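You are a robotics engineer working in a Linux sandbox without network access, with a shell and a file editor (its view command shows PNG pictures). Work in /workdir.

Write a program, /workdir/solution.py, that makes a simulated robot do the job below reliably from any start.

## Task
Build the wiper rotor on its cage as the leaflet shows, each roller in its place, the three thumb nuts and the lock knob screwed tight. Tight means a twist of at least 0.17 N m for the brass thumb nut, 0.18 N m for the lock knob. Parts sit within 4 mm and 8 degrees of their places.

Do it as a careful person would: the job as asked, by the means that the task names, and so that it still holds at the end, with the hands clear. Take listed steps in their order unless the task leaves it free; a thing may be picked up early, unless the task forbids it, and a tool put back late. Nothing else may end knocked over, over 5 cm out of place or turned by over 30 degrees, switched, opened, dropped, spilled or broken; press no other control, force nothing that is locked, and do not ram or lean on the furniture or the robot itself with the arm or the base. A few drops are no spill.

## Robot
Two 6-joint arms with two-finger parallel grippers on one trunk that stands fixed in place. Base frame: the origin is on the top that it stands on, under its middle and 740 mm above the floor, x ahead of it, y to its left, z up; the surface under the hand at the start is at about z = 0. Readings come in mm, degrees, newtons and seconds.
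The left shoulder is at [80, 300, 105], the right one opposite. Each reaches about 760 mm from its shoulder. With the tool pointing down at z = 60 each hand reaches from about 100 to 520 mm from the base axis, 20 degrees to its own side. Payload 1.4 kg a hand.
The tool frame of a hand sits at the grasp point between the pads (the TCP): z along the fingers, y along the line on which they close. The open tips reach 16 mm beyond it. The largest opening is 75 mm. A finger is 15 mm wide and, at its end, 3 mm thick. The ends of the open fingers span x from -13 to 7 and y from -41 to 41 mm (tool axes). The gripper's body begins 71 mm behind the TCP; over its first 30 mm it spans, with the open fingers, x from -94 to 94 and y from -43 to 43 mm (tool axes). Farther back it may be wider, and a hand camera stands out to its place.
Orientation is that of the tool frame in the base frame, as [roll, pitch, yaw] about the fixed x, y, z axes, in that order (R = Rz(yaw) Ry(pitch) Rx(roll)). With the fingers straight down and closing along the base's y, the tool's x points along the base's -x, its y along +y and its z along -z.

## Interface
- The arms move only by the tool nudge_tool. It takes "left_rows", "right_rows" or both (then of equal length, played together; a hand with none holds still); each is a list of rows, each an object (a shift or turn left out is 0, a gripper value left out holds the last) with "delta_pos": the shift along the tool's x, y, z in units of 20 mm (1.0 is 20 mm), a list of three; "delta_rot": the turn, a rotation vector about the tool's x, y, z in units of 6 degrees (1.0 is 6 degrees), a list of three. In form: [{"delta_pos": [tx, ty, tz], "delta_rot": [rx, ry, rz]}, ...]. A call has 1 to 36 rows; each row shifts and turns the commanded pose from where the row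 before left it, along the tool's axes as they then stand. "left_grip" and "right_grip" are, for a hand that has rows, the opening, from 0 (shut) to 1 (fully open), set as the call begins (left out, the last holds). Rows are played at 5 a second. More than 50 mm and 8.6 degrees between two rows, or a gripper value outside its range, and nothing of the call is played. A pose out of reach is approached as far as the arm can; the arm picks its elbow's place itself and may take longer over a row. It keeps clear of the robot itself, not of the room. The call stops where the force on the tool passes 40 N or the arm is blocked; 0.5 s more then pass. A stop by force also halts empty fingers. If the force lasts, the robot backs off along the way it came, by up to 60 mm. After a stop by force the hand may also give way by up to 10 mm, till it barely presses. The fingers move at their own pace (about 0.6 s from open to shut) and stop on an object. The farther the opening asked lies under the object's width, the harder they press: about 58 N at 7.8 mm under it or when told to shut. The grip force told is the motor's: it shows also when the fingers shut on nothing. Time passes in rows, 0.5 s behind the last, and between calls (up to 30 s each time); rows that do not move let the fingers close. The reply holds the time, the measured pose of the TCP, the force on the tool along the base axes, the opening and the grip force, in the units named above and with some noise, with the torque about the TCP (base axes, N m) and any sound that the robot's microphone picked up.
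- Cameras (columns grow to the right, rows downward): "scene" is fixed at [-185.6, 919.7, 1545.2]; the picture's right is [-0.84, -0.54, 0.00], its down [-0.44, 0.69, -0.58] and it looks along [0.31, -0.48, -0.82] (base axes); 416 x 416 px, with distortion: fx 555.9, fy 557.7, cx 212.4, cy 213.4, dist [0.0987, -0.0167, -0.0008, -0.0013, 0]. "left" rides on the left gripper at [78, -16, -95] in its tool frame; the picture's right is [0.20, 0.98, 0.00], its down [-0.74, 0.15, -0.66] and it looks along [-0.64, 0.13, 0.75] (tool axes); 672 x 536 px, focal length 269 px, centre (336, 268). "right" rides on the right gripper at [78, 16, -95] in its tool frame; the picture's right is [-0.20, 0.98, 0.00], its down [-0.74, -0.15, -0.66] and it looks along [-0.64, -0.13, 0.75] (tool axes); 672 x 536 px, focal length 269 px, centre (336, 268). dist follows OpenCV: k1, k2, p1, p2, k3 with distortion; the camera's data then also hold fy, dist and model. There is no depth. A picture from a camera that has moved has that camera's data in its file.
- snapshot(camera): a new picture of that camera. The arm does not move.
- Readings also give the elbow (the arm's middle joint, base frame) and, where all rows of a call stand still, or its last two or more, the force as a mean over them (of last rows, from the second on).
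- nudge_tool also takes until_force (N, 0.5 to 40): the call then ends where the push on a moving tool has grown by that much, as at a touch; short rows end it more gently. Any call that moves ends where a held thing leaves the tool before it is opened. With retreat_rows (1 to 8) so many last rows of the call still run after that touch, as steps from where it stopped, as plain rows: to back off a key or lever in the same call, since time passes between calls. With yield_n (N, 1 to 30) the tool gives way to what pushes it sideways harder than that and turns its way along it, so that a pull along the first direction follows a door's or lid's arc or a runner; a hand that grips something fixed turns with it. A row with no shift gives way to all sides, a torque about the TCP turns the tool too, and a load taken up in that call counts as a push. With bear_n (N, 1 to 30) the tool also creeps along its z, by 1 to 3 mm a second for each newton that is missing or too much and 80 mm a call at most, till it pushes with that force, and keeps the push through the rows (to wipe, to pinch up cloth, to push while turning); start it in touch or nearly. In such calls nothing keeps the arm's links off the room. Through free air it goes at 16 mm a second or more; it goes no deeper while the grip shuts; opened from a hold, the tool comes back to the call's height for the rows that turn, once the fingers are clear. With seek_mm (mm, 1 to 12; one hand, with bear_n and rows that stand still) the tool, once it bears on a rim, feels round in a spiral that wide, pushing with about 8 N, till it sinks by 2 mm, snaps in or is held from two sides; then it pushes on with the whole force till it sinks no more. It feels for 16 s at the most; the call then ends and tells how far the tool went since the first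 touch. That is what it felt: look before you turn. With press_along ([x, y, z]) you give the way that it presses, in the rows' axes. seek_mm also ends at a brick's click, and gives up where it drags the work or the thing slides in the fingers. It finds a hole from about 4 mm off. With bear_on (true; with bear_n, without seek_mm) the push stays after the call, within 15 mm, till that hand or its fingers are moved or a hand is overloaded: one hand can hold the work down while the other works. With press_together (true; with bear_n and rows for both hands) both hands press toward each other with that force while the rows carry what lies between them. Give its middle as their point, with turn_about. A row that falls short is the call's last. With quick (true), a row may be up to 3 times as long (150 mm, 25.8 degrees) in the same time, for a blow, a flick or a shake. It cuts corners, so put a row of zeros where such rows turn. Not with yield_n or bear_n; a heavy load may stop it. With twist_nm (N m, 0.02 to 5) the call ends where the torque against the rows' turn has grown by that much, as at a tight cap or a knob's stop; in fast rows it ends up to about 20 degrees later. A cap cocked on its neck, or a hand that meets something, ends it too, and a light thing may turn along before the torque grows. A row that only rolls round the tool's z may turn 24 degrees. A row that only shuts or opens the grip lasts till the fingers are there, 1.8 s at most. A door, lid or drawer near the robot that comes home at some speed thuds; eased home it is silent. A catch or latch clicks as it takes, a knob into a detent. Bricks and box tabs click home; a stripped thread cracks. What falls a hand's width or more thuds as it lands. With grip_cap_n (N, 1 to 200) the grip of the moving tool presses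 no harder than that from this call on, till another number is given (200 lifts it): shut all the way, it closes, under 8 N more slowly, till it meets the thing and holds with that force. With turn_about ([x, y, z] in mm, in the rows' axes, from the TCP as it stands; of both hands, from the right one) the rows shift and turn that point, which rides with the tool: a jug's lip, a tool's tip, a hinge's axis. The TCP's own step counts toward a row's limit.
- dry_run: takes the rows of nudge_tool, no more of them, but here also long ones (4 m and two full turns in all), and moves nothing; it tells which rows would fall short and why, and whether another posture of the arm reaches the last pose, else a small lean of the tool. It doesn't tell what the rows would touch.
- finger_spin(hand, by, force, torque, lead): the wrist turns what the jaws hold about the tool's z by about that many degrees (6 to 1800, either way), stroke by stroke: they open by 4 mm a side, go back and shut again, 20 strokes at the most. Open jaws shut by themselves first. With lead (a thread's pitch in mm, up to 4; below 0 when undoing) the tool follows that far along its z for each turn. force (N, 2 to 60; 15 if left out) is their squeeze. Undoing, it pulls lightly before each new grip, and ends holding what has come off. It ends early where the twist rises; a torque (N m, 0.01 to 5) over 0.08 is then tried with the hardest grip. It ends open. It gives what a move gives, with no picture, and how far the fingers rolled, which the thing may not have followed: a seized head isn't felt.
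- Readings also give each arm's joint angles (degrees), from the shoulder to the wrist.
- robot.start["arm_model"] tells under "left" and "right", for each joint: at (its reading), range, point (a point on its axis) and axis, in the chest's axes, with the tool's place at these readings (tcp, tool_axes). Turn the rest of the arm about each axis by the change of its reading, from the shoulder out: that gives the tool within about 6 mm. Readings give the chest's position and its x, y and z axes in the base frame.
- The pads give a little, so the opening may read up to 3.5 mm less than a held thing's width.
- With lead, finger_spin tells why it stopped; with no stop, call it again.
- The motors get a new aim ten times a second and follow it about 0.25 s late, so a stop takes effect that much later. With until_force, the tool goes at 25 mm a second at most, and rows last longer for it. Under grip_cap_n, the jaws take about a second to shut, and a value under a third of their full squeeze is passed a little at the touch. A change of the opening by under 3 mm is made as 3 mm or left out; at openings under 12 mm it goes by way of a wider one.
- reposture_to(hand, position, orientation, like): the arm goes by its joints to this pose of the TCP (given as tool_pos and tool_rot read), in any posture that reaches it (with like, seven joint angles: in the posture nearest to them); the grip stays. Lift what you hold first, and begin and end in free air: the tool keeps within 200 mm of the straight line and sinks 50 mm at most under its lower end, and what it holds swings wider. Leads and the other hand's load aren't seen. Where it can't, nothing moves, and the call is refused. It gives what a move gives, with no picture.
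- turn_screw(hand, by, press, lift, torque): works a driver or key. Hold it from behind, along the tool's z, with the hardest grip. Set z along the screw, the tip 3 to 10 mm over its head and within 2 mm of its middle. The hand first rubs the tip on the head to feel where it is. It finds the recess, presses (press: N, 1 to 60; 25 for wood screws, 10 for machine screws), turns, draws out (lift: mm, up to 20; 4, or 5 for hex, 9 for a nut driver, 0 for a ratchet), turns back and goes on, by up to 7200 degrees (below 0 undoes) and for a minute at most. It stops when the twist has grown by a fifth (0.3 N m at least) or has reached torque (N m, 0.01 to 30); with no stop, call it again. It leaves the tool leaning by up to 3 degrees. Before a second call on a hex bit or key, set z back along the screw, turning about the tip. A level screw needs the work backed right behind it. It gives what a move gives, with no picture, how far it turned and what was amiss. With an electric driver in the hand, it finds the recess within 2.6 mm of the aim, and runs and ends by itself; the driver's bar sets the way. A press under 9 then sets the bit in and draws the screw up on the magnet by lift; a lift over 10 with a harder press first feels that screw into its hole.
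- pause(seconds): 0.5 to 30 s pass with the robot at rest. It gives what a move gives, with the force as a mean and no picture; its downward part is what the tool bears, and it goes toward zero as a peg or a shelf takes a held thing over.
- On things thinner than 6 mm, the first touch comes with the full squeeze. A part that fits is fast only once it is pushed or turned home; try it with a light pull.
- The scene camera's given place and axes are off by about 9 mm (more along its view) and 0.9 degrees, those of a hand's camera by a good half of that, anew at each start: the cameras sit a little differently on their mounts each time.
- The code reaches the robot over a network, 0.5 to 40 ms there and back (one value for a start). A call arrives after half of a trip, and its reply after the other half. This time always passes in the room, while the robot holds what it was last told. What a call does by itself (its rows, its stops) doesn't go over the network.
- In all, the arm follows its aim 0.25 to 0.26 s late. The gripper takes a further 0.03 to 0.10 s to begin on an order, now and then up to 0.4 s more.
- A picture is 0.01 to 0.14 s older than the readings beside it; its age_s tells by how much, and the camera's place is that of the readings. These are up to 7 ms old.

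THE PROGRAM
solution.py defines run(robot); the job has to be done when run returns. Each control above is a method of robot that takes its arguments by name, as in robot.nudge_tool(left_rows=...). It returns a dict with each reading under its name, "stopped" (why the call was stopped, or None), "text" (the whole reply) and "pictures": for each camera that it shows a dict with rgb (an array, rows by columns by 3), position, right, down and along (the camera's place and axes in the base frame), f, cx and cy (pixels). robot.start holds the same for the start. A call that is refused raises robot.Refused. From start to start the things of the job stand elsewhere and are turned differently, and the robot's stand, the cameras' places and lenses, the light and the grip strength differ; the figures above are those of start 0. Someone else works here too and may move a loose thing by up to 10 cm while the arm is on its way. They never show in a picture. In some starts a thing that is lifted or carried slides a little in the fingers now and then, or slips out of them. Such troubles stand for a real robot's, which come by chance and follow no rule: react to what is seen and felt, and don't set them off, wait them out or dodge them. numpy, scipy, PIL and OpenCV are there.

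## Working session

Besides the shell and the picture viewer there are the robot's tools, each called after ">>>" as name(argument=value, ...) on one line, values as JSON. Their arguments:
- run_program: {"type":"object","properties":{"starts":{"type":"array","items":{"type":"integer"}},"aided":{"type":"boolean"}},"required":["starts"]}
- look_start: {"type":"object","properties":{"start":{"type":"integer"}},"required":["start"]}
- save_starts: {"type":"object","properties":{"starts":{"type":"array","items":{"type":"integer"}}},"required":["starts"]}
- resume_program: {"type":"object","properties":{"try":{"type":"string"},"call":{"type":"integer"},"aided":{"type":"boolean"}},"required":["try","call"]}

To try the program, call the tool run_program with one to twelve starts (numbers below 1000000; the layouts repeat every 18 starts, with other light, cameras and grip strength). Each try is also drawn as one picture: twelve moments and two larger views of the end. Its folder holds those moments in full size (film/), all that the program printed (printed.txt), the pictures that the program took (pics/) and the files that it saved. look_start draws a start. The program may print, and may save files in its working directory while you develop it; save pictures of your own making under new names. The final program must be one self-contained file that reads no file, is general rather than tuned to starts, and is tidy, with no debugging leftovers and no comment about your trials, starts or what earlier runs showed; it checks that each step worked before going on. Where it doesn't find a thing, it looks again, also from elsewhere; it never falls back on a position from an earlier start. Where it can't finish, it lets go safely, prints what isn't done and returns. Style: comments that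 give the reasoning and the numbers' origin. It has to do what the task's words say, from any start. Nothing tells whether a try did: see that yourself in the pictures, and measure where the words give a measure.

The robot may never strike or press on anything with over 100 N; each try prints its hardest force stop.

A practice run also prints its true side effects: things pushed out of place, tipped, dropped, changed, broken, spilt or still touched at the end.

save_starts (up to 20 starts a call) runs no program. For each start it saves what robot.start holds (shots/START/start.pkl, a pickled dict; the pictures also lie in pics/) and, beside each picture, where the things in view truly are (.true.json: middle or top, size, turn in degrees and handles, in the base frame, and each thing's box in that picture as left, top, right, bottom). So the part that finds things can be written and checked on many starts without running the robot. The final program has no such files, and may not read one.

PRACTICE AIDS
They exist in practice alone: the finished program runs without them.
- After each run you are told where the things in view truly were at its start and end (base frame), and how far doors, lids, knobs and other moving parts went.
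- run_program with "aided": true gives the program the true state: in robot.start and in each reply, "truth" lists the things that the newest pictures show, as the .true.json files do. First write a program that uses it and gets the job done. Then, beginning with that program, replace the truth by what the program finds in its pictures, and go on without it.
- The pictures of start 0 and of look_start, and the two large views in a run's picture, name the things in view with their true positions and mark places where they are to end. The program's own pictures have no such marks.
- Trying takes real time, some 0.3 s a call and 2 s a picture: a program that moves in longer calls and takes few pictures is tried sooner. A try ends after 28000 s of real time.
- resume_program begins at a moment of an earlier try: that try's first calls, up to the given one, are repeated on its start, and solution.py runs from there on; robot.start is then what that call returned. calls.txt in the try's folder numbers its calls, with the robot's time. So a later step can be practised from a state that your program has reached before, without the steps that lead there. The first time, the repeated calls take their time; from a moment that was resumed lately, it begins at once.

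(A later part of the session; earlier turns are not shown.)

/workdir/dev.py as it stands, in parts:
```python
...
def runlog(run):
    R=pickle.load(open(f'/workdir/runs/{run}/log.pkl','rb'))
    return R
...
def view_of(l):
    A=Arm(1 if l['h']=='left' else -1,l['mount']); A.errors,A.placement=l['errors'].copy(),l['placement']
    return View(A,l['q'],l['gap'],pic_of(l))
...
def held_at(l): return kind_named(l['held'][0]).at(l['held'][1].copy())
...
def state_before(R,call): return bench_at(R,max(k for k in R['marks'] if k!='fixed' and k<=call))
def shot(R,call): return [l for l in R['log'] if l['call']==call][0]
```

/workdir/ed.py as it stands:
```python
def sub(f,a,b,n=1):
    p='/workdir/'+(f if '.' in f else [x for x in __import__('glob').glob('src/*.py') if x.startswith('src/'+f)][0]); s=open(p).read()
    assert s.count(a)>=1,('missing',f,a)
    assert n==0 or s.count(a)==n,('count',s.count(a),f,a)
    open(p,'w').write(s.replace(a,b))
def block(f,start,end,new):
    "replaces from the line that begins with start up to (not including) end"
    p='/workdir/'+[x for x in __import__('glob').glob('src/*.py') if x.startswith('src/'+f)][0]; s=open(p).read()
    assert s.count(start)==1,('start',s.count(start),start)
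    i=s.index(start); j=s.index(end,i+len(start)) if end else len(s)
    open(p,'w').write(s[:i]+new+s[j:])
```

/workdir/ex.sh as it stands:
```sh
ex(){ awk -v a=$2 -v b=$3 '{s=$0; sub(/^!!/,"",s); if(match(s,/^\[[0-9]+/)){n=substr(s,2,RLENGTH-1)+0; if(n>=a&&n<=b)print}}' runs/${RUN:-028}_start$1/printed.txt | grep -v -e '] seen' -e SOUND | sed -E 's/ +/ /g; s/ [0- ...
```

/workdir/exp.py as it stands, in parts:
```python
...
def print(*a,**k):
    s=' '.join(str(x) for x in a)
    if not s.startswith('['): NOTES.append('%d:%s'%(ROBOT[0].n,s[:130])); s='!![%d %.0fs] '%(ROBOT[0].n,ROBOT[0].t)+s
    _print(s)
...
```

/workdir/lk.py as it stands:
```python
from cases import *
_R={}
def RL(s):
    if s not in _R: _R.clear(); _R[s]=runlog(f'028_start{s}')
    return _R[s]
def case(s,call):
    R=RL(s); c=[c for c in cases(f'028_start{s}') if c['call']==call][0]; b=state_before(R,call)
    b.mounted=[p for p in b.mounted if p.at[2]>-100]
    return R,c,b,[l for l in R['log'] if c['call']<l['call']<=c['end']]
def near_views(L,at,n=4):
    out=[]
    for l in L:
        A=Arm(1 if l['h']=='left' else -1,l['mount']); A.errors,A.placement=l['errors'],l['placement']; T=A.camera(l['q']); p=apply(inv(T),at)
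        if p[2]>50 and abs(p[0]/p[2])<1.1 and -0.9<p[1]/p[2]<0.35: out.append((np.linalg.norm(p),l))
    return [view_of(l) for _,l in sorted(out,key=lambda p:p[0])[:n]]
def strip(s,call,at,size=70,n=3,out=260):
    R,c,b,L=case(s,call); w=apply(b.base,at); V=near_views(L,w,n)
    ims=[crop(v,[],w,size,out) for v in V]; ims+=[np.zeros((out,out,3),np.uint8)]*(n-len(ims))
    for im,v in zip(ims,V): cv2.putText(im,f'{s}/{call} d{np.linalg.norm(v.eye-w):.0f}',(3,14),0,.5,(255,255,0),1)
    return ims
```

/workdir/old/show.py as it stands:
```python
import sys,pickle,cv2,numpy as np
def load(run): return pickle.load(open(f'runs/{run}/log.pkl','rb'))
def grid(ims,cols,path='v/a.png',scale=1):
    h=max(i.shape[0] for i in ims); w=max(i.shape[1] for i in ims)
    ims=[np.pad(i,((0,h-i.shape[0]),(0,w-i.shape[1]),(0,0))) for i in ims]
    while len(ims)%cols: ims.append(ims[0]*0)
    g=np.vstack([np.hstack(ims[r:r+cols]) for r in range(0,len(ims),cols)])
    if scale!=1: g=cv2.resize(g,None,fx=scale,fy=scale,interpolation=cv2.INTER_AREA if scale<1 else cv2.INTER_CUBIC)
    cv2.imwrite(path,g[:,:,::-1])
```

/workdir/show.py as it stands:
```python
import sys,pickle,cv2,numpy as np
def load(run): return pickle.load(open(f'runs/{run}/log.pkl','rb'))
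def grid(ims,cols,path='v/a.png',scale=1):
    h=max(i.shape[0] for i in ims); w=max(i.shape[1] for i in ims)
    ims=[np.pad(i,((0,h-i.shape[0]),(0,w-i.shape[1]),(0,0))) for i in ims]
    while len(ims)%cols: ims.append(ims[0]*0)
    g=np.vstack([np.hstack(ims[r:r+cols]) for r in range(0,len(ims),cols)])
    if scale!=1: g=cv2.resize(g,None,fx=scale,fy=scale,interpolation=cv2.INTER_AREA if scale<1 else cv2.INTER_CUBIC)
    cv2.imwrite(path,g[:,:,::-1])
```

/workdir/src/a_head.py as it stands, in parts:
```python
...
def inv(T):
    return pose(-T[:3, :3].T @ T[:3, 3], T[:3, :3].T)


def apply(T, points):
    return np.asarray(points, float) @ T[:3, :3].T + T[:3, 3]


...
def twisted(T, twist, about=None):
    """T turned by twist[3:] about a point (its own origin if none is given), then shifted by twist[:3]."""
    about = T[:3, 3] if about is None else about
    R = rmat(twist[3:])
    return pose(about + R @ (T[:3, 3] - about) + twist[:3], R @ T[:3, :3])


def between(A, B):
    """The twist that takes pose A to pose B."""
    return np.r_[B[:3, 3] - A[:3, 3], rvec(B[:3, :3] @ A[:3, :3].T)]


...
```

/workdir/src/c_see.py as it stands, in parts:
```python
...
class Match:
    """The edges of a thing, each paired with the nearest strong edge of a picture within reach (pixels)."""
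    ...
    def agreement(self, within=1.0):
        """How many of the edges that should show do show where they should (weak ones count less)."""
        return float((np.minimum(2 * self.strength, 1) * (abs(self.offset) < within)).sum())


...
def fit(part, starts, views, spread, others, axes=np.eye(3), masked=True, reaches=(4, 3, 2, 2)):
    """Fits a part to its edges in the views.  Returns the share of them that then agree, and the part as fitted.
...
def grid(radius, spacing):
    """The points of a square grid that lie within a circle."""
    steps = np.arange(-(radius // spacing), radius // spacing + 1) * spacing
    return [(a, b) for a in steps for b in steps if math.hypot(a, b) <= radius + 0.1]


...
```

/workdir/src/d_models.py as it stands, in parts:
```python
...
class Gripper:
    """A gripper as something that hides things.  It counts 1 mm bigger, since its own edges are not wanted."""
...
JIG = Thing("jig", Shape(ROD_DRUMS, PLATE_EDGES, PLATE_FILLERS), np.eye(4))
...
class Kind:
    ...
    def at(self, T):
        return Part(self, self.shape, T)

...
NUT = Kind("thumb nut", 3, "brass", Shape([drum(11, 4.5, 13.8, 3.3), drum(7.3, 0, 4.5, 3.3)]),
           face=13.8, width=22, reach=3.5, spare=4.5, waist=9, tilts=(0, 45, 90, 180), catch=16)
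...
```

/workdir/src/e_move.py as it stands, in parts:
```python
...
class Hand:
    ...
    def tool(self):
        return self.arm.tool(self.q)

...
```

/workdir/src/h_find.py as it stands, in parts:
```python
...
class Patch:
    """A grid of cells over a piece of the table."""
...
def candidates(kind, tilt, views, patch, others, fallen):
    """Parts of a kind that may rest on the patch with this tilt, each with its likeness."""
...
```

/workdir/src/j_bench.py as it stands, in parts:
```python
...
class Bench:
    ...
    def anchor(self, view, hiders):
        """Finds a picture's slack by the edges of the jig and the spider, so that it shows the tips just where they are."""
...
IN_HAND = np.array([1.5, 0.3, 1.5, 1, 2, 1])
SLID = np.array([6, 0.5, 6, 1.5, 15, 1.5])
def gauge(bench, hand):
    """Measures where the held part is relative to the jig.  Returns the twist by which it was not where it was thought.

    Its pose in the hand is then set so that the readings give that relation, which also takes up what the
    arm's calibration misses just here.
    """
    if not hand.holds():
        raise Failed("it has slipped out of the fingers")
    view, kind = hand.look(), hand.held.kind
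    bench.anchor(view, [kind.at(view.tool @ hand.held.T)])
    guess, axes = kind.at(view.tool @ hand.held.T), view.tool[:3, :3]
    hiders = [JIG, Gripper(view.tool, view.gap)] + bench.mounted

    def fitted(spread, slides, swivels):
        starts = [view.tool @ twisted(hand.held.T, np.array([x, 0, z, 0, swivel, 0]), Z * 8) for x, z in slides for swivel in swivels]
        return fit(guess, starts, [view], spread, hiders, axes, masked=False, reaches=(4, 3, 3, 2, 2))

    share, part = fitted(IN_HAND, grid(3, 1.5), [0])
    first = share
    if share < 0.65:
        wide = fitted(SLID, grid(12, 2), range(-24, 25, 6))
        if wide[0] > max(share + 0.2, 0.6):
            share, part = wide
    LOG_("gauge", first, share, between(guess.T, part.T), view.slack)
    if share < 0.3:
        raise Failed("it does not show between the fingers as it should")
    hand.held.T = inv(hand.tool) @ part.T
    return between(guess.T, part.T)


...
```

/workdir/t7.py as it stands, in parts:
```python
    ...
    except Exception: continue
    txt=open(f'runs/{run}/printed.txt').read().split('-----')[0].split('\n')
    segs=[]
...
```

```bash
cd /workdir && cat src/i_plan.py && . ./ex.sh && export RUN=031 && ex 63 60 260 200
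```

```text
# ---------------------------------------------------------------- the steps, and the ways to do them


class Step:
    """A part's place ("seat"), and the heights of the tip and of the ledges on which it may catch on its way there."""

    def __init__(self, kind, where, seat, ledges):
        self.kind, self.seat, self.entry = kind, seat, ledges[0]
        self.name = f"the {kind.name} {where}"
        self.bottom = seat[2, 3]
        self.ledges = [z for z in ledges if z > self.bottom + 3]
        # A nut or knob drops over the plain lead-in of its stud and then rests on the thread.
        self.threaded = kind in (NUT, KNOB)
        self.rest = self.entry - LEAD_IN if self.threaded else self.bottom
        self.begun = False  # whether a hand has set out for the place with a part

    def at_height(self, z, turn=0.0):
        return shifted(self.seat, Z * (z - self.bottom)) @ pose(turn=rmat(Z * turn))


LEAD_IN = 5.5
SHAFT_TOP = SPIDER_SEAT + SPIDER.height
# The leaflet's pictures 2, 3, 5 and 6: each rod's rollers from the bottom up.  The ring (picture 4) lies halfway.
ROLLERS = {"red": (LONG, SHORT, MEDIUM, MEDIUM), "green": (MEDIUM, MEDIUM, SHORT, LONG), "yellow": (SHORT, LONG, LONG, SHORT)}


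def leaflet_steps():
    """The leaflet's pictures 2 to 11."""
    steps, tops, rod = [], dict.fromkeys(RODS, CAGE_TOP), (ROD_TOP, ROD_SHOULDER)
    for layer in range(4):
        if layer == 2:
            steps.append(Step(RING, "on the rods", pose(Z * tops["red"]), rod))
            tops = {name: z + RING.height for name, z in tops.items()}
        for name, kinds in ROLLERS.items():
            steps.append(Step(kinds[layer], f"in layer {layer + 1} of the {name} rod", pose(RODS[name] + Z * tops[name]), rod))
            tops[name] += kinds[layer].height
    steps.append(Step(SPIDER, "on the rods", pose(Z * SPIDER_SEAT), (ROD_TOP,)))
    steps += [Step(NUT, f"on the {name} rod", pose(at + Z * (SPIDER_SEAT + 6)), (ROD_TOP,)) for name, at in RODS.items()]
    shaft = (SHAFT_TOP, SPIDER_SEAT + 60.5, SPIDER_SEAT + 41.6)
    return steps + [Step(kind, "on the shaft", pose(Z * (SPIDER_SEAT + z)), shaft) for kind, z in ((DISC, 28.2), (COUPLING, 41.6), (KNOB, 61.8))]


# The last 16 mm of a finger's pad, a wedge, in the tool frame.
PAD = np.array([[x, 0, z] for z in range(17) for x in range(-20, 8) if x >= -4 - 0.93 * (16 - z)], float)


def grip_at(at, turn):
    """The tool's pose in which the pads' lowest corner is as high as a point, and their lowest 9 mm centre on it."""
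    pad = PAD @ turn.T
    lowest = pad[:, 2].min()
    return pose(at - np.r_[pad[pad[:, 2] < lowest + 9, :2].mean(axis=0), lowest], turn)


def grips_on(part, pitch, cramped=False):
    """The poses of the tool, in a part's frame, in which it can take that part with the fingers leant by pitch.

    For a cramped place there are more of them: near the part's top and, if it lies, by its two ends.
    """
    kind = part.kind
    if part.upright:
        if kind is RING:
            # Across its wall, between two holes, so that the fingers go down between the rods.
            spots = [(polar(40, b + aside), b + aside + way) for b in (60, 180, 300) for aside in (0, -18, 18) for way in (90, -90)]
        else:
            # The coupling is drawn round but is 24 mm across one way and 28 the other, in step with its hexagon.
            spots = [(np.zeros(3), b) for b in range(0, 360, 6 if cramped else 60 if kind is COUPLING else 15)]
        heights = {kind.reach, kind.reach + kind.spare * cramped}
        return [grip_at(at + Z * height, tool_turn(bearing, pitch)) for at, bearing in spots for height in heights]
    # What has fallen over is taken across its axis, with the pads reaching 6 mm below it.
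    axis = heading(part.T[:3, 2])
    at = part.middle - Z * min(6, part.middle[2] - part.heights()[0] - 2.5)
    if part.sprawls:
        # The spider's arms would be in the way there, so it is taken by the end of the one that stands up.
        at = max(apply(part.T, [hole + Z * 3 for hole in RODS.values()]), key=lambda end: end[2]) - Z * 7
    spots = [(at, bearing) for bearing in (range(0, 360, 15) if part.tilt > 160 else (axis, axis + 180))]
    if cramped and kind.either_way:
        spots += [(at - polar(before, axis + way), axis + way) for way in (90, -90) for before in (0, 4)]
    return [inv(part.T) @ grip_at(at, tool_turn(bearing, pitch)) for at, bearing in spots]


def by_its_ends(grip):
    return abs(grip[2, 1]) > 0.7


def from_above(kind, grip):
    """A grip on a part that may go on either way up, counted from the end that is to be its top."""
    return pose(Z * kind.height, rmat(X * 180)) @ grip if kind.either_way and grip[2, 2] > 0 else grip


def width_of(part, grip):
    """How wide a part is where the fingers take it."""
    kind = part.kind
    return kind.height if by_its_ends(grip) else kind.width if part.upright else 21.5 if part.sprawls else 2 * kind.radius


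def opening_for(part, grip):
    return width_of(part, grip) + 13


def spare_of(part, grip):
    """How much higher than in this grip the pads could still take a part."""
    return max(part.kind.reach + part.kind.spare - apply(grip, PAD)[:, 2].min(), 0) * part.upright


def release_for(kind):
    return kind.width + 7


def hung_up(part):
    """Whether a loose part is on a rod or the shaft."""
    return part.heights()[0] > CAGE_TOP + 3 and np.linalg.norm(part.at[:2]) < 50


def hover_for(part):
    """How far above its grip the hand waits and looks, and how far it lifts: clear of the part's top and of its rod."""
    low, high = part.heights()
    tip = SHAFT_TOP if part.kind in (DISC, COUPLING, KNOB) else ROD_TOP
    return max(35, high - low - part.kind.reach + 12, (tip + 12 - low) * hung_up(part))


def comfort(q):
    """Less near a joint's limit, with a straight elbow or with a wrist that is bent far aside."""
    return min(room(q), 10) / 2 - max(55 - q[2], 0) / 4 - abs(q[4] - 90) / 12


def rate_column(hand, T, heights, gap, obstacles, least=3.0):
    """How good it is to move the tool straight up and down through these heights above T; None if it can't be done."""
    postures = []
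    for height in heights:
        postures.append(hand.arm.solve(shifted(T, Z * height)))
        if postures[-1] is None or any(span(postures[-1], q) < 50 for q in hand.refused):
            return None
    clear = 20.0
    for q in postures:
        clear = min(clear, obstacles.from_arm(hand.arm, q, gap))
        if clear < least:
            return None
    return min(map(comfort, postures)) - 40 / clear


def rate_on_table(hand, part, grip, obstacles):
    """How good a grip is for taking a part from the table or setting it down there."""
    rise = hover_for(part)
    return rate_column(hand, part.T @ grip, (0, rise / 2, rise), opening_for(part, grip), obstacles)


def pick_options(hand, part, pitch, obstacles, cramped=False):
    """The grips with which a hand can take a part, each with its rating."""
    rated = [(rate_on_table(hand, part, grip, obstacles), grip) for grip in grips_on(part, pitch, cramped)]
    return [(rating, grip) for rating, grip in rated if rating is not None]


ABOVE = 20.0  # a part comes in so far above the tip that it has to go over


def lowest_height(hand, grip, step, turn, obstacles):
    """How far down its rod the hand can take a part before the gripper or the arm comes near anything."""
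    lowest = step.entry
    for z in np.linspace(step.entry, step.rest, int((step.entry - step.rest) / 7) + 2):
        q = hand.arm.solve(step.at_height(z, turn) @ grip)
        if q is None or obstacles.from_arm(hand.arm, q, release_for(step.kind)) < 3:
            break
        lowest = z
    return lowest


def place_option(hand, grip, step, obstacles):
    """The best turn of the part for this step, with its rating, or None.  The less it has to slide by itself the better."""
    heights, rated = (ABOVE, 0, max(step.rest, step.ledges[-1] - 10) - step.entry), []
    for turn in range(0, 360, step.kind.period or 15):
        T = step.at_height(step.entry, turn) @ grip
        rating = rate_column(hand, T, heights, release_for(step.kind), obstacles)
        if rating is not None:
            # The shaft hides some of a nut from the camera if the line of sight passes it within 16 mm.
            aside = from_line(np.zeros((1, 2)), (T @ hand.arm.told_mount)[:2, 3], step.seat[:2, 3])[0]
            rated.append((rating - 0.7 * max(16 - aside, 0) * (step.kind is NUT), turn))
    return max([(rating - (lowest_height(hand, grip, step, turn, obstacles) - step.rest) / 15, turn)
                for rating, turn in sorted(rated)[-7:]], default=None)


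def looking_postures(arm, target):
    """Postures in which the camera looks down at a point from 20 or 30 cm, with the fingers out of the way."""
    for bearing in range(-180, 180, 15):
        for distance, elevation, pitch in ((190, 30, 38), (200, 45, 22), (260, 50, 20), (280, 35, 35), (330, 65, 5)):
            eye = target - distance * polar(math.cos(math.radians(elevation)), bearing, -math.sin(math.radians(elevation)))
            turn = tool_turn(bearing, pitch)
            q = arm.solve(pose(eye - turn @ arm.told_mount[:3, 3], turn), 4)
            if q is not None:
                yield q


[66] MARK the drive spider on the rods
[66] way right 4.62 30.0 0.0 [ 407.7 -472.77 0.68] None
[68] pick fit drive spider 0.9 0.9 [ 0.83 -0.59 -0.48 -0.82 -0.54 0.31]
[71] shut 17.0 [-0.77 0.52 0.5 ] [-0.26 -0.14 1.75] None
[74] gauge 0.94 0.94 [-0.11 -0.14 1.36 -0.48 0.77 0.03] [ 0.24 0.32 0.36 -0.2 0.07 -0.01]
[77] lower -12.0 [ -0.3 0.54 -12.04 0.08 -0.09 -0.09] [ 0.8 0.6 -0.8]
[78] lowest 1.38 0.0 [ 1.8 -0.5 -0.1]
[82] MARK the thumb nut on the green rod
[82] way right -5.38 30.0 0.0 [407.7 68.49 0.03] None
[84] pick fit thumb nut 0.95 0.95 [ 1.74 1.52 -0.1 0. -0. 0. ]
[87] shut 20.4 [-1.2 -0.33 -0.94] [-0.79 -0.75 0.16] None
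[91] gauge 0.78 0.78 [ 0.04 -0.03 1.27 0.23 -0.15 -0. ] [ 0.49 -0.24 -0.57 0.02 0.02 0.07]
[93] lower -10.5 [ 0.63 1.28 -0.97 0.66 -1.12 -0.16] [0. 1.1 3. ]
[95] lower -10.5 [ 1. 1.91 -0.98 0.77 -1.41 -0.22] [ 0.3 -0.3 3.8]
[97] lower -10.5 [ 2.29 0.02 -6.51 -0.02 -1.15 -0.57] [4.4 2.3 2.7]
[98] gauge 0.56 0.76 [-0.76 -0.02 5.16 2.28 23.25 -0.98] [ 0.45 -0.47 -0.83 -0. -0.04 0.07]
[98] on the stud [ 2.05 -0.29 3.43 2.14 22.07 -1.49]
[102] gauge 0.58 0.58 [ 0.09 0.06 1.33 0.27 -0.06 0. ] [ 0.13 -0.29 -0.95 0.1 -0.14 -0. ]
[106] lower -10.5 [ 1.57 0.07 1.09 0.77 -1.74 -0.49] [0.4 2. 2.5]
[108] lower -10.5 [ 2.17 -0.37 0.68 0.54 -1.48 -0.52] [-1.1 0.2 3.4]
[110] lower -10.5 [ 2.07 -0.34 0.64 0.73 -1.55 -0.49] [-1.4 -0.5 3.5]
[112] lower -10.5 [ 2.08 -0.4 0.71 0.52 -1.68 -0.71] [-1.2 0.4 3.7]
[115] gauge 0.59 0.59 [-0.03 0.02 0.3 0.74 0.36 -0.01] [ 0.34 -0.26 -0.9 0.08 -0.16 0.03]
[119] lower -10.5 [ 2.13 -0.66 0.55 0.64 -1.7 -0.74] [1. 1.4 3. ]
[121] lower -10.5 [ 2.65 -1.35 0.61 0.4 -1.74 -0.97] [1.2 1.1 2.1]
[123] lower -10.5 [ 2.22 -0.23 0.34 0.74 -1.58 -0.68] [-1.1 0.4 3.8]
[125] lower -10.5 [ 1.93 -0.38 0.55 0.54 -1.82 -0.81] [-1. 0. 2.7]
[128] gauge 0.61 0.61 [-0.2 0. 0.29 1.16 0.08 0. ] [ 0.21 -0.2 -0.74 0.07 -0.14 0.02]
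[130] lower -10.5 [ 1.92 -0. 0.29 0.65 -1.6 -0.52] [-2.1 -0.7 1.1]
[132] lower -10.5 [ 2.87 -1.93 0.34 0.58 -1.81 -0.89] [0.1 1.2 3.7]
[134] lower -10.5 [ 2.74 -1.1 0.27 0.41 -1.64 -0.74] [-2.5 -0.2 5.1]
[136] lower -10.5 [ 2.76 -1.45 0.51 0.4 -1.84 -0.93] [-1.1 0.7 4.2]
!![137] thumb nut on the green rod: it would not go on
!![138] thumb nut on the green rod: the right arm was stopped: stopped in row 22 (right hand): the held thing left the tool; the commanded pose is now the measured one
[148] found thumb nut 0.9 180.0 [ 535.83 -359.89 5.05]
[148] way right -5.82 30.0 0.0 [ 236.91 -150.2 0.18] None
[152] pick fit thumb nut 0.95 0.94 [2.04 2.43 0.04 0. 0. 0. ]
[156] shut 20.4 [-0.39 -0.42 -1.86] [0.02 0.34 0.38] None
[161] gauge 0.94 0.94 [-0.22 -0.23 1.18 0.23 -0.43 0. ] [ 0.69 0.47 -0.3 -0.12 0.09 0.03]
[163] lower -10.5 [-0.37 0.26 -0.39 0.64 -1.25 0.11] [-0.3 0.8 3.6]
[165] lower -10.5 [ 2.36 -0.17 -6.56 0.02 -1.08 -0.13] [1.3 0.9 1.5]
[166] gauge 0.51 0.73 [ 2.02 0.14 4.49 0.33 23.19 -0.22] [ 0.13 0.58 -0.31 -0.09 0.02 -0.03]
[166] on the stud [ 4.48 0.4 3.1 0.23 22.12 -0.37]
[170] gauge 0.63 0.63 [-0. -0.03 -2.52 -0.28 1.87 -0.02] [ 0.22 0.15 -0.88 -0.23 -0.07 0. ]
[172] lower -10.5 [ 3.24 1.34 -1.44 0.91 -1.52 -0.36] [ 1.4 -0.2 2. ]
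[174] lower -10.5 [ 3.17 -0.04 -0.43 0.87 -1.62 -0.65] [1. 0.6 2.5]
[176] lower -10.5 [ 2. 1.45 -0.01 0.79 -1.42 -0.42] [ 0.1 -0.6 2.2]
[178] lower -10.5 [-4.76 -1.39 -5.78 -0.37 0.35 0.01] [-3.9 0. 3.1]
[179] gauge 0.0 0.0 [0. 0. 0. 0. 0. 0.] [-0.32 0.4 0.09 -0.2 0.12 0.18]
!![179] While lowering the thumb nut on the green rod: it does not show between the fingers as it should
[182] gauge 0.54 0.94 [-0.5 -4.42 -1.32 22.9 -5.31 0.31] [-0.1 0.24 -0.76 0.09 0.12 -0.04]
[185] gauge 0.92 0.92 [ 0.1 -0.18 0.71 0.08 -0.07 0. ] [ 0.5 0.22 -0.29 -0.11 0.13 0.05]
[189] lower -10.5 [-0.17 0.07 -5.42 0.32 -0.66 -0.17] [1.4 1.2 3.6]
[190] gauge 0.52 0.52 [-0.24 -0.19 0.67 0.23 -0.34 0.01] [ 0.04 0.54 -0.21 -0.1 0.04 -0.05]
[190] on the stud [-0.44 0.21 0.47 0.46 -0.96 -0.22]
[194] stroke left -104 -68 55.0 2140
```

```bash
cd /workdir && sed -n 95,304p src/c_see.py
```

```text
           "brass": [(-0.3, 0.4), (-9, -0.42), (-9, 9)],
           "blue": [(-9, -0.12), (0.12, 9), (-9, 9)],
           "grey": [(-0.17, 0.17), (-0.2, 0.2), (-9, 9)],
           "red dot": [(0.6, 9), (-0.3, 0.3), (-9, 9)],
           "yellow dot": [(0.05, 0.45), (-9, -0.55), (0.05, 9)]}


class View:
    """One picture of a hand's camera, with the readings at which it was taken."""

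    def __init__(self, arm, q, gap, picture):
        self.arm, self.q, self.gap = arm, q, gap
        rgb = np.asarray(picture["rgb"], np.float32)
        # Many views are kept at a time, so they are packed: grey levels in 64ths, and one bit for each colour.
        self.fine = (64 * rgb).astype(np.int16)
        self.colours = np.zeros(rgb.shape[:2], np.uint16)
        self.size = np.array(rgb.shape[1::-1])
        self.f = picture["f"]
        self.centre = np.array([picture["cx"], picture["cy"]]) - 0.5
        smooth = cv2.GaussianBlur(rgb, (0, 0), 0.7) + 4
        few = smooth[::3, ::3].reshape(-1, 3)
        green = few[(few[:, 1] > 1.2 * few[:, 0]) & (few[:, 1] > 1.03 * few[:, 2]) & (few[:, 1] > 40)]
        self.mat = np.median(green, axis=0) if len(green) > 300 else MAT_COLOUR
        logs = np.log(smooth * (MAT_COLOUR / self.mat))
        # Redness and blueness are log ratios to green and so do not change in a shadow; lightness is 0 for the mat.
        red, blue, light = logs[..., 0] - logs[..., 1], logs[..., 2] - logs[..., 1], logs[..., 1] - math.log(MAT_COLOUR[1])
        for bit, (colour, ranges) in enumerate(COLOURS.items()):
            mask = np.all([(low < value) & (value < high) for value, (low, high) in zip((red, blue, light), ranges)], axis=0)
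            if colour in ("tan", "brass"):
                # A face that is overexposed turns pale yellow.
                mask |= (rgb[..., 0] > 245) & (blue < -0.1)
            self.colours[mask] += 1 << bit
        self.update()

    def coloured(self, colour):
        return (self.colours >> list(COLOURS).index(colour) & 1).astype(np.uint8)

    def update(self, slack=np.zeros(6)):
        """Takes the camera's pose from the arm's present calibration; slack is what this one picture adds."""
        self.slack = slack
        self.T = twisted(self.arm.camera(self.q), slack)
        self.open = np.ones(self.colours.shape, np.uint8)
        for corners in gripper_outline(self.gap) + [box((14, -94), (-64, 64), (-66, -125))]:
            pixels, _ = self.project(apply(self.tool, corners))
            cv2.fillConvexPoly(self.open, cv2.convexHull(np.round(pixels).astype(np.int32)), 0)
        self.open = cv2.erode(self.open, np.ones((5, 5), np.uint8), borderValue=0)

    @property
    def eye(self):
        return self.T[:3, 3]

    @property
    def tool(self):
        return self.T @ inv(self.arm.mount())

    def project(self, points):
        local = (points - self.eye) @ self.T[:3, :3]
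        return local[..., :2] / np.maximum(local[..., 2:], 5) * self.f + self.centre, local[..., 2]

    def rays(self, pixels):
        flat = (np.asarray(pixels, float) - self.centre) / self.f
        return np.concatenate([flat, np.ones(flat.shape[:-1] + (1,))], axis=-1) @ self.T[:3, :3].T

    def on_level(self, pixels, z):
        """Where the pixels' rays meet the height z; rays that do not go down end far away."""
        rays = self.rays(pixels)
        return self.eye + rays * (z - self.eye[2]) / np.minimum(rays[..., 2:], -1e-3)

    def shows(self, points):
        pixels, depth = self.project(points)
        return ((pixels > 3) & (pixels < self.size - 4)).all(axis=-1) & (depth > 20)

    def locate(self, points):
        """The pixel (row, column) of each point, and whether it is in the picture and clear of the gripper."""
        pixels, depth = self.project(points)
        column, row = np.moveaxis(np.clip(np.round(pixels), 0, self.size - 1).astype(int), -1, 0)
        return (row, column), (self.open[row, column] > 0) & (depth > 20)


class Match:
    """The edges of a thing, each paired with the nearest strong edge of a picture within reach (pixels)."""

    def __init__(self, view, thing, reach, others=(), masked=True):
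        rows = thing.shape.outline(apply(inv(thing.T), view.eye))
        points, tangents = apply(thing.T, rows[:, :3]), rows[:, 3:] @ thing.T[:3, :3].T
        # What is in or at the camera's own hand is not "masked": the outline of the fingers does not hide it.
        keep = np.flatnonzero(view.locate(points)[1] if masked else view.shows(points))
        for other in [thing] + [o for o in others if o is not thing and in_the_way(o, thing, view.eye)]:
            keep = keep[~other.hides(points[keep], view.eye)]
        points, tangents = points[keep], tangents[keep]
        pixels, depth = view.project(points)
        along = unit(view.project(points + 0.1 * tangents)[0] - pixels)
        across = along[:, ::-1] * [1, -1]
        self.points, self.pixels, self.reach = points, pixels, reach
        self.offset, self.strength = self.search(view, pixels, along, across, reach)
        # How the edge moves across itself in the picture when its point moves in the world.
        flat = (pixels - view.centre) / view.f
        local = np.c_[across, -(across * flat).sum(axis=1)] * (view.f / depth)[:, None]
        self.gradient = local @ view.T[:3, :3].T
        self.outward = np.sign((across * (pixels - view.project(thing.ball()[0])[0])).sum(axis=1))

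    @staticmethod
    def search(view, pixels, along, across, reach):
        if not len(pixels):
            return np.zeros(0), np.zeros(0)
        steps = np.arange(-reach - 1, reach + 1.01, 0.5)
        profile = 0
        for aside in (-0.7, 0, 0.7):
            grid = ((pixels + aside * along)[:, None] + steps[:, None] * across[:, None]).astype(np.float32)
            profile = profile + cv2.remap(view.fine, grid[..., 0], grid[..., 1], cv2.INTER_CUBIC,
                                          borderMode=cv2.BORDER_REPLICATE) / np.float32(3 * 64)
        # Grey levels tell how plain an edge is.  But a lens blurs light, not grey levels (gamma 2.2), which moves
        # the steepest point to the dark side; shading on round parts moves it back.  A power of 1.7 suits both.
        contrast, slope = (np.linalg.norm(p[:, 2:] - p[:, :-2], axis=2) for p in (profile, np.maximum(profile, 0) ** 1.7))
        contrast = contrast[:, 1:-1] * (MAT_COLOUR[1] / view.mat[1])
        before, here, after, steps = slope[:, :-2], slope[:, 1:-1], slope[:, 2:], steps[2:-2]
        # A contrast of 40 grey levels a pixel is a plain edge; a stronger one farther off is no better.
        score = (here >= before) * (here >= after) * np.minimum(contrast, 40) * np.exp(-0.5 * (steps / (0.6 * reach)) ** 2)
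        best = np.arange(len(pixels)), score.argmax(axis=1)
        a, b, c = before[best], here[best], after[best]
        offset = steps[best[1]] + np.clip(0.25 * (a - c) / np.minimum(a - 2 * b + c, -1e-6), -0.5, 0.5)
        return offset, np.where((score[best] > 0) & (contrast[best] > 7), np.minimum(contrast[best] / 30, 1), 0)

    def weights(self):
        """Far pairs count less (Cauchy).  Neighbouring pairs share their errors, so all count as 25 at most."""
        noise = max(0.4, self.reach / 5)
        w = self.strength / (1 + (self.offset / (1.2 * noise)) ** 2)
        return w * min(1, 25 / (w.sum() + 1e-9)) / noise ** 2

    def rows(self, about):
        """The change of each edge's place for a twist of the thing about a point."""
        return np.c_[self.gradient, np.radians(np.cross(self.points - about, self.gradient))]

    def agreement(self, within=1.0):
        """How many of the edges that should show do show where they should (weak ones count less)."""
        return float((np.minimum(2 * self.strength, 1) * (abs(self.offset) < within)).sum())


def in_the_way(other, thing, eye):
    """A quick test whether the other thing could hide some of this one."""
    (a, size_a), (b, size_b) = other.ball(), thing.ball()
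    wide = [math.degrees(math.asin(min(1, size / np.linalg.norm(at - eye)))) for at, size in ((a, size_a), (b, size_b))]
    return angle(a - eye, b - eye) < sum(wide)


class Equations:
    """Weighted least squares, gathered term by term."""

    def __init__(self, count):
        self.H, self.g = np.zeros((count, count)), np.zeros(count)

    def add(self, index, rows, wanted, weights):
        weighted = rows.T * weights
        self.H[np.ix_(index, index)] += weighted @ rows
        self.g[index] += weighted @ wanted

    def add_edges(self, index, rows, match):
        """Blur and shading swell or shrink a thing's whole outline by 0.3 pixels or so; that is left free."""
        weights = match.weights()
        self.add(index, rows, match.offset, weights)
        swell = weights * match.outward
        self.add(index, (swell @ rows)[None], np.array([swell @ match.offset]), -1 / (weights.sum() + 0.3 ** -2))

    def expect(self, index, wanted, spread):
        self.add(index, np.eye(len(index)), wanted, 1 / np.asarray(spread, float) ** 2)

    def solve(self):
        return np.linalg.solve(self.H, self.g)


def share_of(matches, within):
    """The share of the edges that agree with the pictures.  A few may do so by chance, so fewer than 25 count as 25."""
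    return sum(match.agreement(within) for match in matches) / max(sum(len(match.offset) for match in matches), 25)


def fit(part, starts, views, spread, others, axes=np.eye(3), masked=True, reaches=(4, 3, 2, 2)):
    """Fits a part to its edges in the views.  Returns the share of them that then agree, and the part as fitted.

    The spread (a twist, in the given axes) says how far it may be from where it is thought to be.  Round parts
    have many edges side by side, and a fit can catch on the wrong ones; so it is begun from the four most
    promising of the poses in "starts".
    """
    index, to_axes = np.arange(6), np.kron(np.eye(2), axes.T)

    def promise(T):
        return share_of([Match(view, part.kind.at(T), 3, others, masked) for view in views[:3]], 2)

    def refined(T):
        for reach in reaches:
            equations = Equations(6)
            equations.add(index, to_axes, to_axes @ between(T, part.T), np.asarray(spread, float) ** -2)
            matches = [Match(view, part.kind.at(T), reach, others, masked) for view in views]
            for match in matches:
                equations.add_edges(index, match.rows(T[:3, 3]), match)
            T = twisted(T, equations.solve())
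        return share_of(matches, 1), part.kind.at(T)

    return max(map(refined, sorted(starts, key=promise, reverse=True)[:4]), key=lambda pair: pair[0])


def grid(radius, spacing):
    """The points of a square grid that lie within a circle."""
    steps = np.arange(-(radius // spacing), radius // spacing + 1) * spacing
    return [(a, b) for a in steps for b in steps if math.hypot(a, b) <= radius + 0.1]


def around(T, radius, spacing):
    return [shifted(T, [x, y, 0]) for x, y in grid(radius, spacing)]
```

```bash
cd /workdir && for f in runs/02[5-9]_*/printed.txt runs/03*/printed.txt; do grep -H '] gauge' $f | sed -E 's/ +/ /g; s/runs\///; s/\/printed.txt//' | awk '$4!=$5' ; done | cut -c1-110; echo; cat runs/02[5-9]_*/printed.txt runs/03*/printed.txt | grep '] gauge' | awk '{b=int($4*10); c[b]++} END{for(i=0;i<=10;i++)printf "%d:%d ", i,c[i]}'
```

```text
027_start41:[247 638s] gauge 0.63 0.96 [ 0.97 0.55 -3.22 2.63 -1.19 0.29] [ 0.02 -0.35 0.44 0.12 0.11 -0.01]
027_start42:[260 703s] gauge 0.48 1.0 [ 0.85 -0.79 0.78 -4. -4.14 0.02] [-0.25 -0.38 0.28 -0.09 0.14 0.06]
031_start63:[98 285s] gauge 0.56 0.76 [-0.76 -0.02 5.16 2.28 23.25 -0.98] [ 0.45 -0.47 -0.83 -0. -0.04 0.07]
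031_start63:[166 478s] gauge 0.51 0.73 [ 2.02 0.14 4.49 0.33 23.19 -0.22] [ 0.13 0.58 -0.31 -0.09 0.02 -0.03]
031_start63:[182 527s] gauge 0.54 0.94 [-0.5 -4.42 -1.32 22.9 -5.31 0.31] [-0.1 0.24 -0.76 0.09 0.12 -0.04]

0:1 1:0 2:0 3:0 4:2 5:9 6:11 7:89 8:162 9:183 10:14 
```

```bash
cd /workdir && cat > t8.py <<'E'
from dev import *
R=runlog('031_start63')
for call in (91,98,102,161,166,170,182,185,190):
    l=shot(R,call); v=view_of(l); b=state_before(R,call)
    held=held_at(l); kind=held.kind
    b.anchor(v,[kind.at(v.tool@held.T)])
    guess,axes=kind.at(v.tool@held.T),v.tool[:3,:3]; hiders=[JIG,Gripper(v.tool,v.gap)]+b.mounted
    out=[]
    for spread,slides,sw in ((IN_HAND,grid(3,1.5),[0]),(SLID,grid(12,2),range(-24,25,6))):
        starts=[v.tool@twisted(held.T,np.array([x,0,z,0,s,0]),Z*8) for x,z in slides for s in sw]
        share,part=fit(guess,starts,[v],spread,hiders,axes,masked=False,reaches=(4,3,3,2,2))
        m=Match(v,part,2,hiders,False); m0=Match(v,part,2,[],False)
        out.append((round(share,2),len(m.offset),round(m.agreement()),len(m0.offset),between(guess.T,part.T).round(0)))
    print(call,l['h'],*out)
E
OMP_NUM_THREADS=1 python3 t8.py
```

```text
91 right (0.78, 20, 19, 55, array([ 0., -0.,  1.,  0., -0., -0.])) (0.85, 23, 22, 55, array([-7.,  0.,  4., -1.,  1.,  0.]))
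98 right (0.56, 15, 14, 55, array([-0., -0.,  1.,  0.,  0.,  0.])) (0.76, 25, 19, 86, array([-1., -0.,  5.,  2., 23., -1.]))
102 right (0.58, 23, 14, 88, array([ 0.,  0.,  1.,  0., -0.,  0.])) (0.69, 28, 17, 90, array([ 5., -0., -1.,  1.,  1., -0.]))
161 right (0.94, 28, 24, 56, array([-0., -0.,  1.,  0., -0.,  0.])) (0.97, 28, 26, 56, array([-2., -0.,  2.,  0.,  1., -0.]))
166 right (0.51, 16, 14, 56, array([-0., -0.,  1.,  0.,  1.,  0.])) (0.73, 26, 21, 86, array([ 2.,  0.,  4.,  0., 23., -0.]))
170 right (0.63, 50, 40, 91, array([-0., -0., -3., -0.,  2., -0.])) (0.64, 19, 17, 87, array([ 3., -0.,  1.,  2., -0.,  0.]))
182 right (0.54, 66, 36, 87, array([ 0., -0.,  2.,  1.,  0.,  0.])) (0.94, 37, 34, 56, array([-1., -4., -1., 23., -5.,  0.]))
185 right (0.92, 27, 24, 56, array([ 0., -0.,  1.,  0., -0.,  0.])) (0.93, 28, 25, 56, array([ 0., -0.,  1., -0., -0.,  0.]))
190 right (0.52, 14, 13, 56, array([-0., -0.,  1.,  0., -0.,  0.])) (0.54, 26, 15, 86, array([ 4., -0.,  3.,  0., 24., -0.]))
```

```bash
cd /workdir && python3 - <<'E'
from ed import *
sub('j','''    first = share
    if share < 0.65:
''','''    first = share
    # The fingers and the shaft may hide nearly all of a nut; then it is enough that the few edges that are left agree.
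    match = Match(view, part, 2, hiders, masked=False)
    if share < 0.65 and match.agreement() < max(0.8 * len(match.offset), 10):
''')
E
. ./ex.sh; export RUN=031; grep -n -e MARK runs/031_start63/printed.txt | cut -c1-100; awk '{s=$0; sub(/^!!/,"",s); if(match(s,/^\[[0-9]+/)){n=substr(s,2,RLENGTH-1)+0; if(n>=440&&n<=640)print}}' runs/031_start63/printed.txt | grep -v -e twists -e '] lower' | sed -E 's/ +/ /g' | cut -c1-170 | head -70
```

```text
1:[66 173s] MARK the drive spider on the rods
9:[82 229s] MARK the thumb nut on the green rod
81:[361 876s] MARK the thumb nut on the red rod
107:[456 1142s] MARK the thumb nut on the yellow rod
295:[985 2169s] MARK the spreader disc on the shaft
319:[1043 2307s] MARK the hex coupling on the shaft
329:[1062 2344s] MARK the lock knob on the shaft
[442 1122s] stroke 22 left -64 felt 3 gap 20.4 tz 0.49 None
[447 1129s] stroke 22 left -86 felt 3 gap 20.4 tz 0.22 None
[452 1135s] stroke 22 left -108 felt 4 gap 20.4 tz 0.52 None
[456 1142s] seen 0.98 -6.65
[456 1142s] MARK the thumb nut on the yellow rod
[456 1142s] way right -14.82 45.0 180.0 [ 535.83 -359.89 14.05] (array([ 352.16, -451.32, 12.47]), 96.40028708632661)
[459 1156s] pick fit thumb nut 0.91 0.81 [ 0.23 -0.43 0.76 0. 0. 0. ]
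[462 1162s] shut 20.4 [-0.32 0.06 -1.91] [ 0.41 -0.33 0.06] None
[465 1172s] set down (np.float64(0.4412612804245537), np.float64(23.310082705465106)) [-0.2 -0.2 4. ]
[471 1184s] found thumb nut 0.67 90.0 [ 351.05 -458.3 12.01]
[471 1184s] way right -13.38 35.0 90.0 [ 349.14 -467.09 12.01] None
[473 1194s] pick fit thumb nut 0.65 0.56 [-0.18 0.26 0.08 0. -0. -2.13]
[476 1200s] shut 20.7 [-0.6 -0.16 -0.71] [0.48 0.08 0.56] None
[479 1211s] gauge 0.81 0.81 [ 0.48 0.52 -0.6 0.07 -1.45 -0.01] [ 0.23 -0.06 -0.79 -0.02 -0.11 0.01]
[482 1214s] gauge 0.73 0.73 [ 0.08 0.1 0.66 -1.99 -0.57 0.01] [-0.42 0.57 -1. -0.01 -0.05 0.12]
[482 1214s] on the stud [-0.17 0.69 -3.41 -1.68 -1.08 -0.12]
[486 1221s] seen 0.5 -1.61
[488 1225s] seen 0.5 -7.08
[490 1230s] seen 0.41 -7.13
[493 1242s] seen 0.54 -7.25
[493 1242s] stroke right -36 100 42.0 2140
[528 1401s] stroke 80 left 20 felt 0 gap 20.4 tz 0.04 None
[533 1408s] stroke 24 left -3 felt 0 gap 20.4 tz -0.02 None
[538 1414s] stroke 23 left -26 felt 0 gap 20.7 tz 0.04 None
[543 1420s] stroke 23 left -50 felt 0 gap 20.7 tz 0.01 None
[548 1426s] stroke 24 left -74 felt 0 gap 20.4 tz -0.02 None
[553 1432s] stroke 24 left -98 felt 0 gap 20.4 tz -0.02 None
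[558 1438s] stroke 24 left -121 felt 0 gap 20.4 tz 0.02 None
[563 1445s] stroke 23 left -145 felt 0 gap 20.7 tz 0.01 None
[568 1452s] stroke 24 left -169 felt 0 gap 20.7 tz 0.03 None
[573 1458s] stroke 23 left -192 felt 0 gap 20.7 tz 0.06 None
[578 1464s] stroke 24 left -216 felt 0 gap 20.4 tz 0.01 None
[583 1470s] stroke 24 left -239 felt 0 gap 20.4 tz 0.05 None
[588 1476s] stroke 23 left -263 felt 0 gap 20.4 tz 0.03 None
[593 1482s] stroke 24 left -286 felt 0 gap 20.7 tz 0.06 None
[598 1489s] stroke 24 left -310 felt 0 gap 20.7 tz 0.04 None
[603 1495s] stroke 24 left -334 felt 0 gap 20.4 tz 0.06 None
[608 1501s] stroke 23 left -357 felt 0 gap 20.4 tz 0.02 None
[613 1507s] stroke 23 left -380 felt 0 gap 20.7 tz 0.05 None
[618 1513s] stroke 24 left -404 felt 0 gap 20.7 tz 0.04 None
[622 1519s] seen 0.52 -1.64
[624 1523s] seen 0.45 -7.1
[626 1528s] seen 0.51 -3.87
[626 1528s] stroke right -36 100 42.0 838.9
[640 1590s] stroke 136 left 24 felt 0 gap 20.0 tz 0.01 None
```

```bash
cd /workdir && cat rep.py; cat cases.py | head -30; cat flips.py; cat > t9.py <<'E'
from dev import *
R=runlog('031_start63')
print([(l['call'],l['h']) for l in R['log'] if 456<=l['call']<=495])
b=state_before(R,471)
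V=[view_of(l) for l in R['log'] if 465<l['call']<=471]
at=apply(b.base,[350,-462,0])
P=Patch(at-90,at+90)
for tilt in NUT.tilts:
    for s,p in sorted(candidates(NUT,tilt,V,P,[JIG],True),key=lambda x:-x[0])[:3]: print(tilt,round(s,2),apply(inv(b.base),p.middle),p.T[:3,2])
E
OMP_NUM_THREADS=1 python3 t9.py
```

```text
# replays the drill's searches with the present finder: python3 rep.py part parts [kinds]
from lk import *
import lk
logs=[]
def run_case(s,call):
    R,c,b,L=case(s,call); kind=c['kind']; run=f'028_start{s}'
    k=max(k for k in R['marks'] if k!='fixed' and k<=call); P=[re.match(r'\[(\d+) \S+\] way \w+ \S+ \S+ (\S+) \[(.*?)\]',x) for x in open(f'runs/{run}/printed.txt')]; P=[x for x in P if x and k<=int(x[1])<call]
    w=apply(b.base,np.array(P[0][3].split(),float)); gone=min([p for p in b.loose if p.kind is kind],key=lambda p:np.linalg.norm(p.at-w),default=None)
    if gone and (kind.count==1 or np.linalg.norm(gone.at-w)<10): b.loose.remove(gone)
    have=[p.kind for p in b.loose+b.mounted]; have.append(kind); full={k:have.count(k) for k in KINDS}
    b.missing=lambda:[k for k in KINDS for _ in range(full[k]-[p.kind for p in b.loose+b.mounted].count(k))]
    b.views_of=lambda at:[]; old=list(b.loose); t=time.time(); used=0
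    m=[re.match(r'!!\[%d .*DROP at \[(.*)\]'%call,x) for x in open(f'runs/{run}/printed.txt')]; m=[x for x in m if x]
    near=apply(b.base,np.array(m[0][1].split(),float)) if m else w
    def done(): return any(p.kind is kind and p not in old for p in b.loose)
    for l in L[:24]:
        b.views.append(view_of(l)); used+=1
        if used in (6,9) or used==len(L)<9:
            b.find_in(Patch(near-250,near+250))
            if done(): break
    else: b.find_in(b.table()); done() or b.find_in(b.table(),True)
    print(s,call,kind.name[:8],c['how'],f'{used}/{len(L)}',*[f'{p.kind.name[:6]} {p.score:.2f} {np.round(apply(inv(b.base),p.middle)).astype(int).tolist()}t{p.tilt:.0f}' for p in b.loose if p not in old],
          'gone',[p.kind.name[:4] for p in old if p not in b.loose],'|',*[f'{[int(x) for x in a]}t{t:.0f}' for a,t in list(true_of(R,c))[:2]],f'{time.time()-t:.0f}s',flush=True)
    return b,[p for p in b.loose if p not in old]
globals()['LOG_']=dev.LOG_
if __name__=='__main__':
    C=[(s,c['call']) for s in range(54,62) for c in cases(f'028_start{s}') if c['why']=='TEST DROP' and (c['how']=='LOST' if sys.argv[3]=='lost' else c['how']!='LOST' and any(k in c['kind'].name for k in sys.argv[3:]))]
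    n=int(sys.argv[2]); i=int(sys.argv[1])
    for s,call in C[i*len(C)//n:(i+1)*len(C)//n]: run_case(s,call)
# the drill's searches: (run, first call, last call, kind) and what was true
from dev import *
import dev,re
dev.LOG_=lambda *a:None
def cases(run):
    out=[]; cur=None
    for line in open(f'runs/{run}/printed.txt').read().split('-----')[0].split('\n'):
        m=re.match(r'!!\[(\d+) \S+\] (?:Trouble with|While lowering) the (\w+ \w+).*(TEST DROP|left the tool|slipped|missed it|no longer)',line) 
        if m:
            if cur and cur['end'] is None: cur['end']=int(m[1]); cur['how']='?'
            cur=dict(run=run,call=int(m[1]),kind=kind_named(m[2]),why=m[3],end=None); out.append(cur); continue
        m=re.match(r'\[(\d+) \S+\] way \w+ \S+ \S+ (\S+) \[(.*?)\]',line)
        if m and cur and cur['end'] is None: cur.update(end=int(m[1]),how='found',tilt=float(m[2]),at=np.array(m[3].split(),float))
        m=re.match(r'!!\[(\d+) \S+\] .*not to be found',line)
        if m and cur and cur['end'] is None: cur.update(end=int(m[1]),how='LOST')
    return [c for c in out if c['end']]
def true_of(R,c):
    L=[l for l in R['log'] if c['call']<l['call']<=c['end']]; B=[l for l in R['log'] if l['call']<=c['call']]
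    old={tuple(t['centre']) for l in B[-60:]+B[:40] for t in l['truth'] or [] if c['kind'].name in t['name']}
    return {(tuple(t['centre']),t['tilt']) for l in L for t in l['truth'] or [] if c['kind'].name in t['name'] and (c['kind'].count==1 or tuple(t['centre']) not in old)}
if __name__=='__main__':
  for s in range(54,62):
    run=f'028_start{s}'; R=runlog(run)
    for c in cases(run):
        if c['why']=='TEST DROP' or c['how']=='LOST': print(s,c['call'],c['kind'].name[:8],c['why'][:6],c['how'],c['end']-c['call'],*([c['at'].round().astype(int).tolist(),round(c['tilt'])] if 'at' in c else []),'|',*[f'{[int(x) for x in a]}t{t:.0f}' for a,t in list(true_of(R,c))[:2]])
# offline: a fallen part at a random place; how many relays till it is mounted?  python3 flips.py seed count kind:tilt ...
exec(open('plan_all.py').read())
rng=np.random.default_rng(int(sys.argv[1]))
for spec in sys.argv[3:]:
  name,tilt=spec.split(':'); kind=[k for k in KINDS if name in k.name][0]; tilt=float(tilt)
  for n in range(int(sys.argv[2])):
    s=int(rng.integers(18)); b=layout(s); steps=leaflet_steps(); i=[j for j,st in enumerate(steps) if st.kind is kind][0]
    for st in steps[:i]:
        b.loose.remove([p for p in b.loose if p.kind is st.kind][0]); b.mounted.append(st.kind.at(st.seat))
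    old=[p for p in b.loose if p.kind is kind][0]; b.loose=[p for p in b.loose if p.kind is not kind]
    tree=cKDTree(np.vstack(b.fixed+[surface(p,4) for p in b.loose+b.mounted]))
    while True:
        at=old.at*[1,1,0]*rng.uniform(.55,1)+np.r_[rng.normal(0,45,2),0]
        p=kind.resting(at,rmat(Z*rng.uniform(0,360))@rmat(-Y*tilt))
        if tree.query(surface(p,4))[0].min()>3 and not (abs(at[0])<85 and abs(at[1])<90) and 130<apply(inv(b.base),at)[0]<520: break
    b.loose.append(p); out=[]; t=time.time()
    try: fake_move(b,steps[i],out)
    except (Failed,IndexError,AttributeError) as e: out.append(f'<<FAIL {e}>>')
    print(s,spec,apply(inv(b.base),at)[:2].round(),*[o.replace(kind.name,'') for o in out][:7],f'{time.time()-t:.0f}s',flush=True)
[(456, 'left'), (459, 'right'), (469, 'right'), (471, 'right'), (473, 'right'), (479, 'right'), (482, 'right'), (486, 'right'), (488, 'right'), (490, 'right'), (493, 'left')]
0 0.59 [ 352.02 -458.41   10.12] [ 0. -0.  1.]
0 0.48 [ 346.2  -453.24   11.56] [0.04 0.31 0.95]
45 0.61 [ 351.34 -458.46   11.17] [-0.66 -0.47  0.58]
45 0.61 [ 350.61 -455.72   11.54] [-0.7  -0.1   0.71]
90 0.66 [ 350.89 -458.08   12.25] [ 0.22  0.98 -0.  ]
90 0.63 [ 351.14 -457.43   11.68] [0.21 0.97 0.11]
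180 0.56 [ 352.8  -459.29    5.03] [ 0.  0. -1.]
180 0.51 [ 350.48 -457.76   13.02] [ 0.1  -0.15 -0.98]
```

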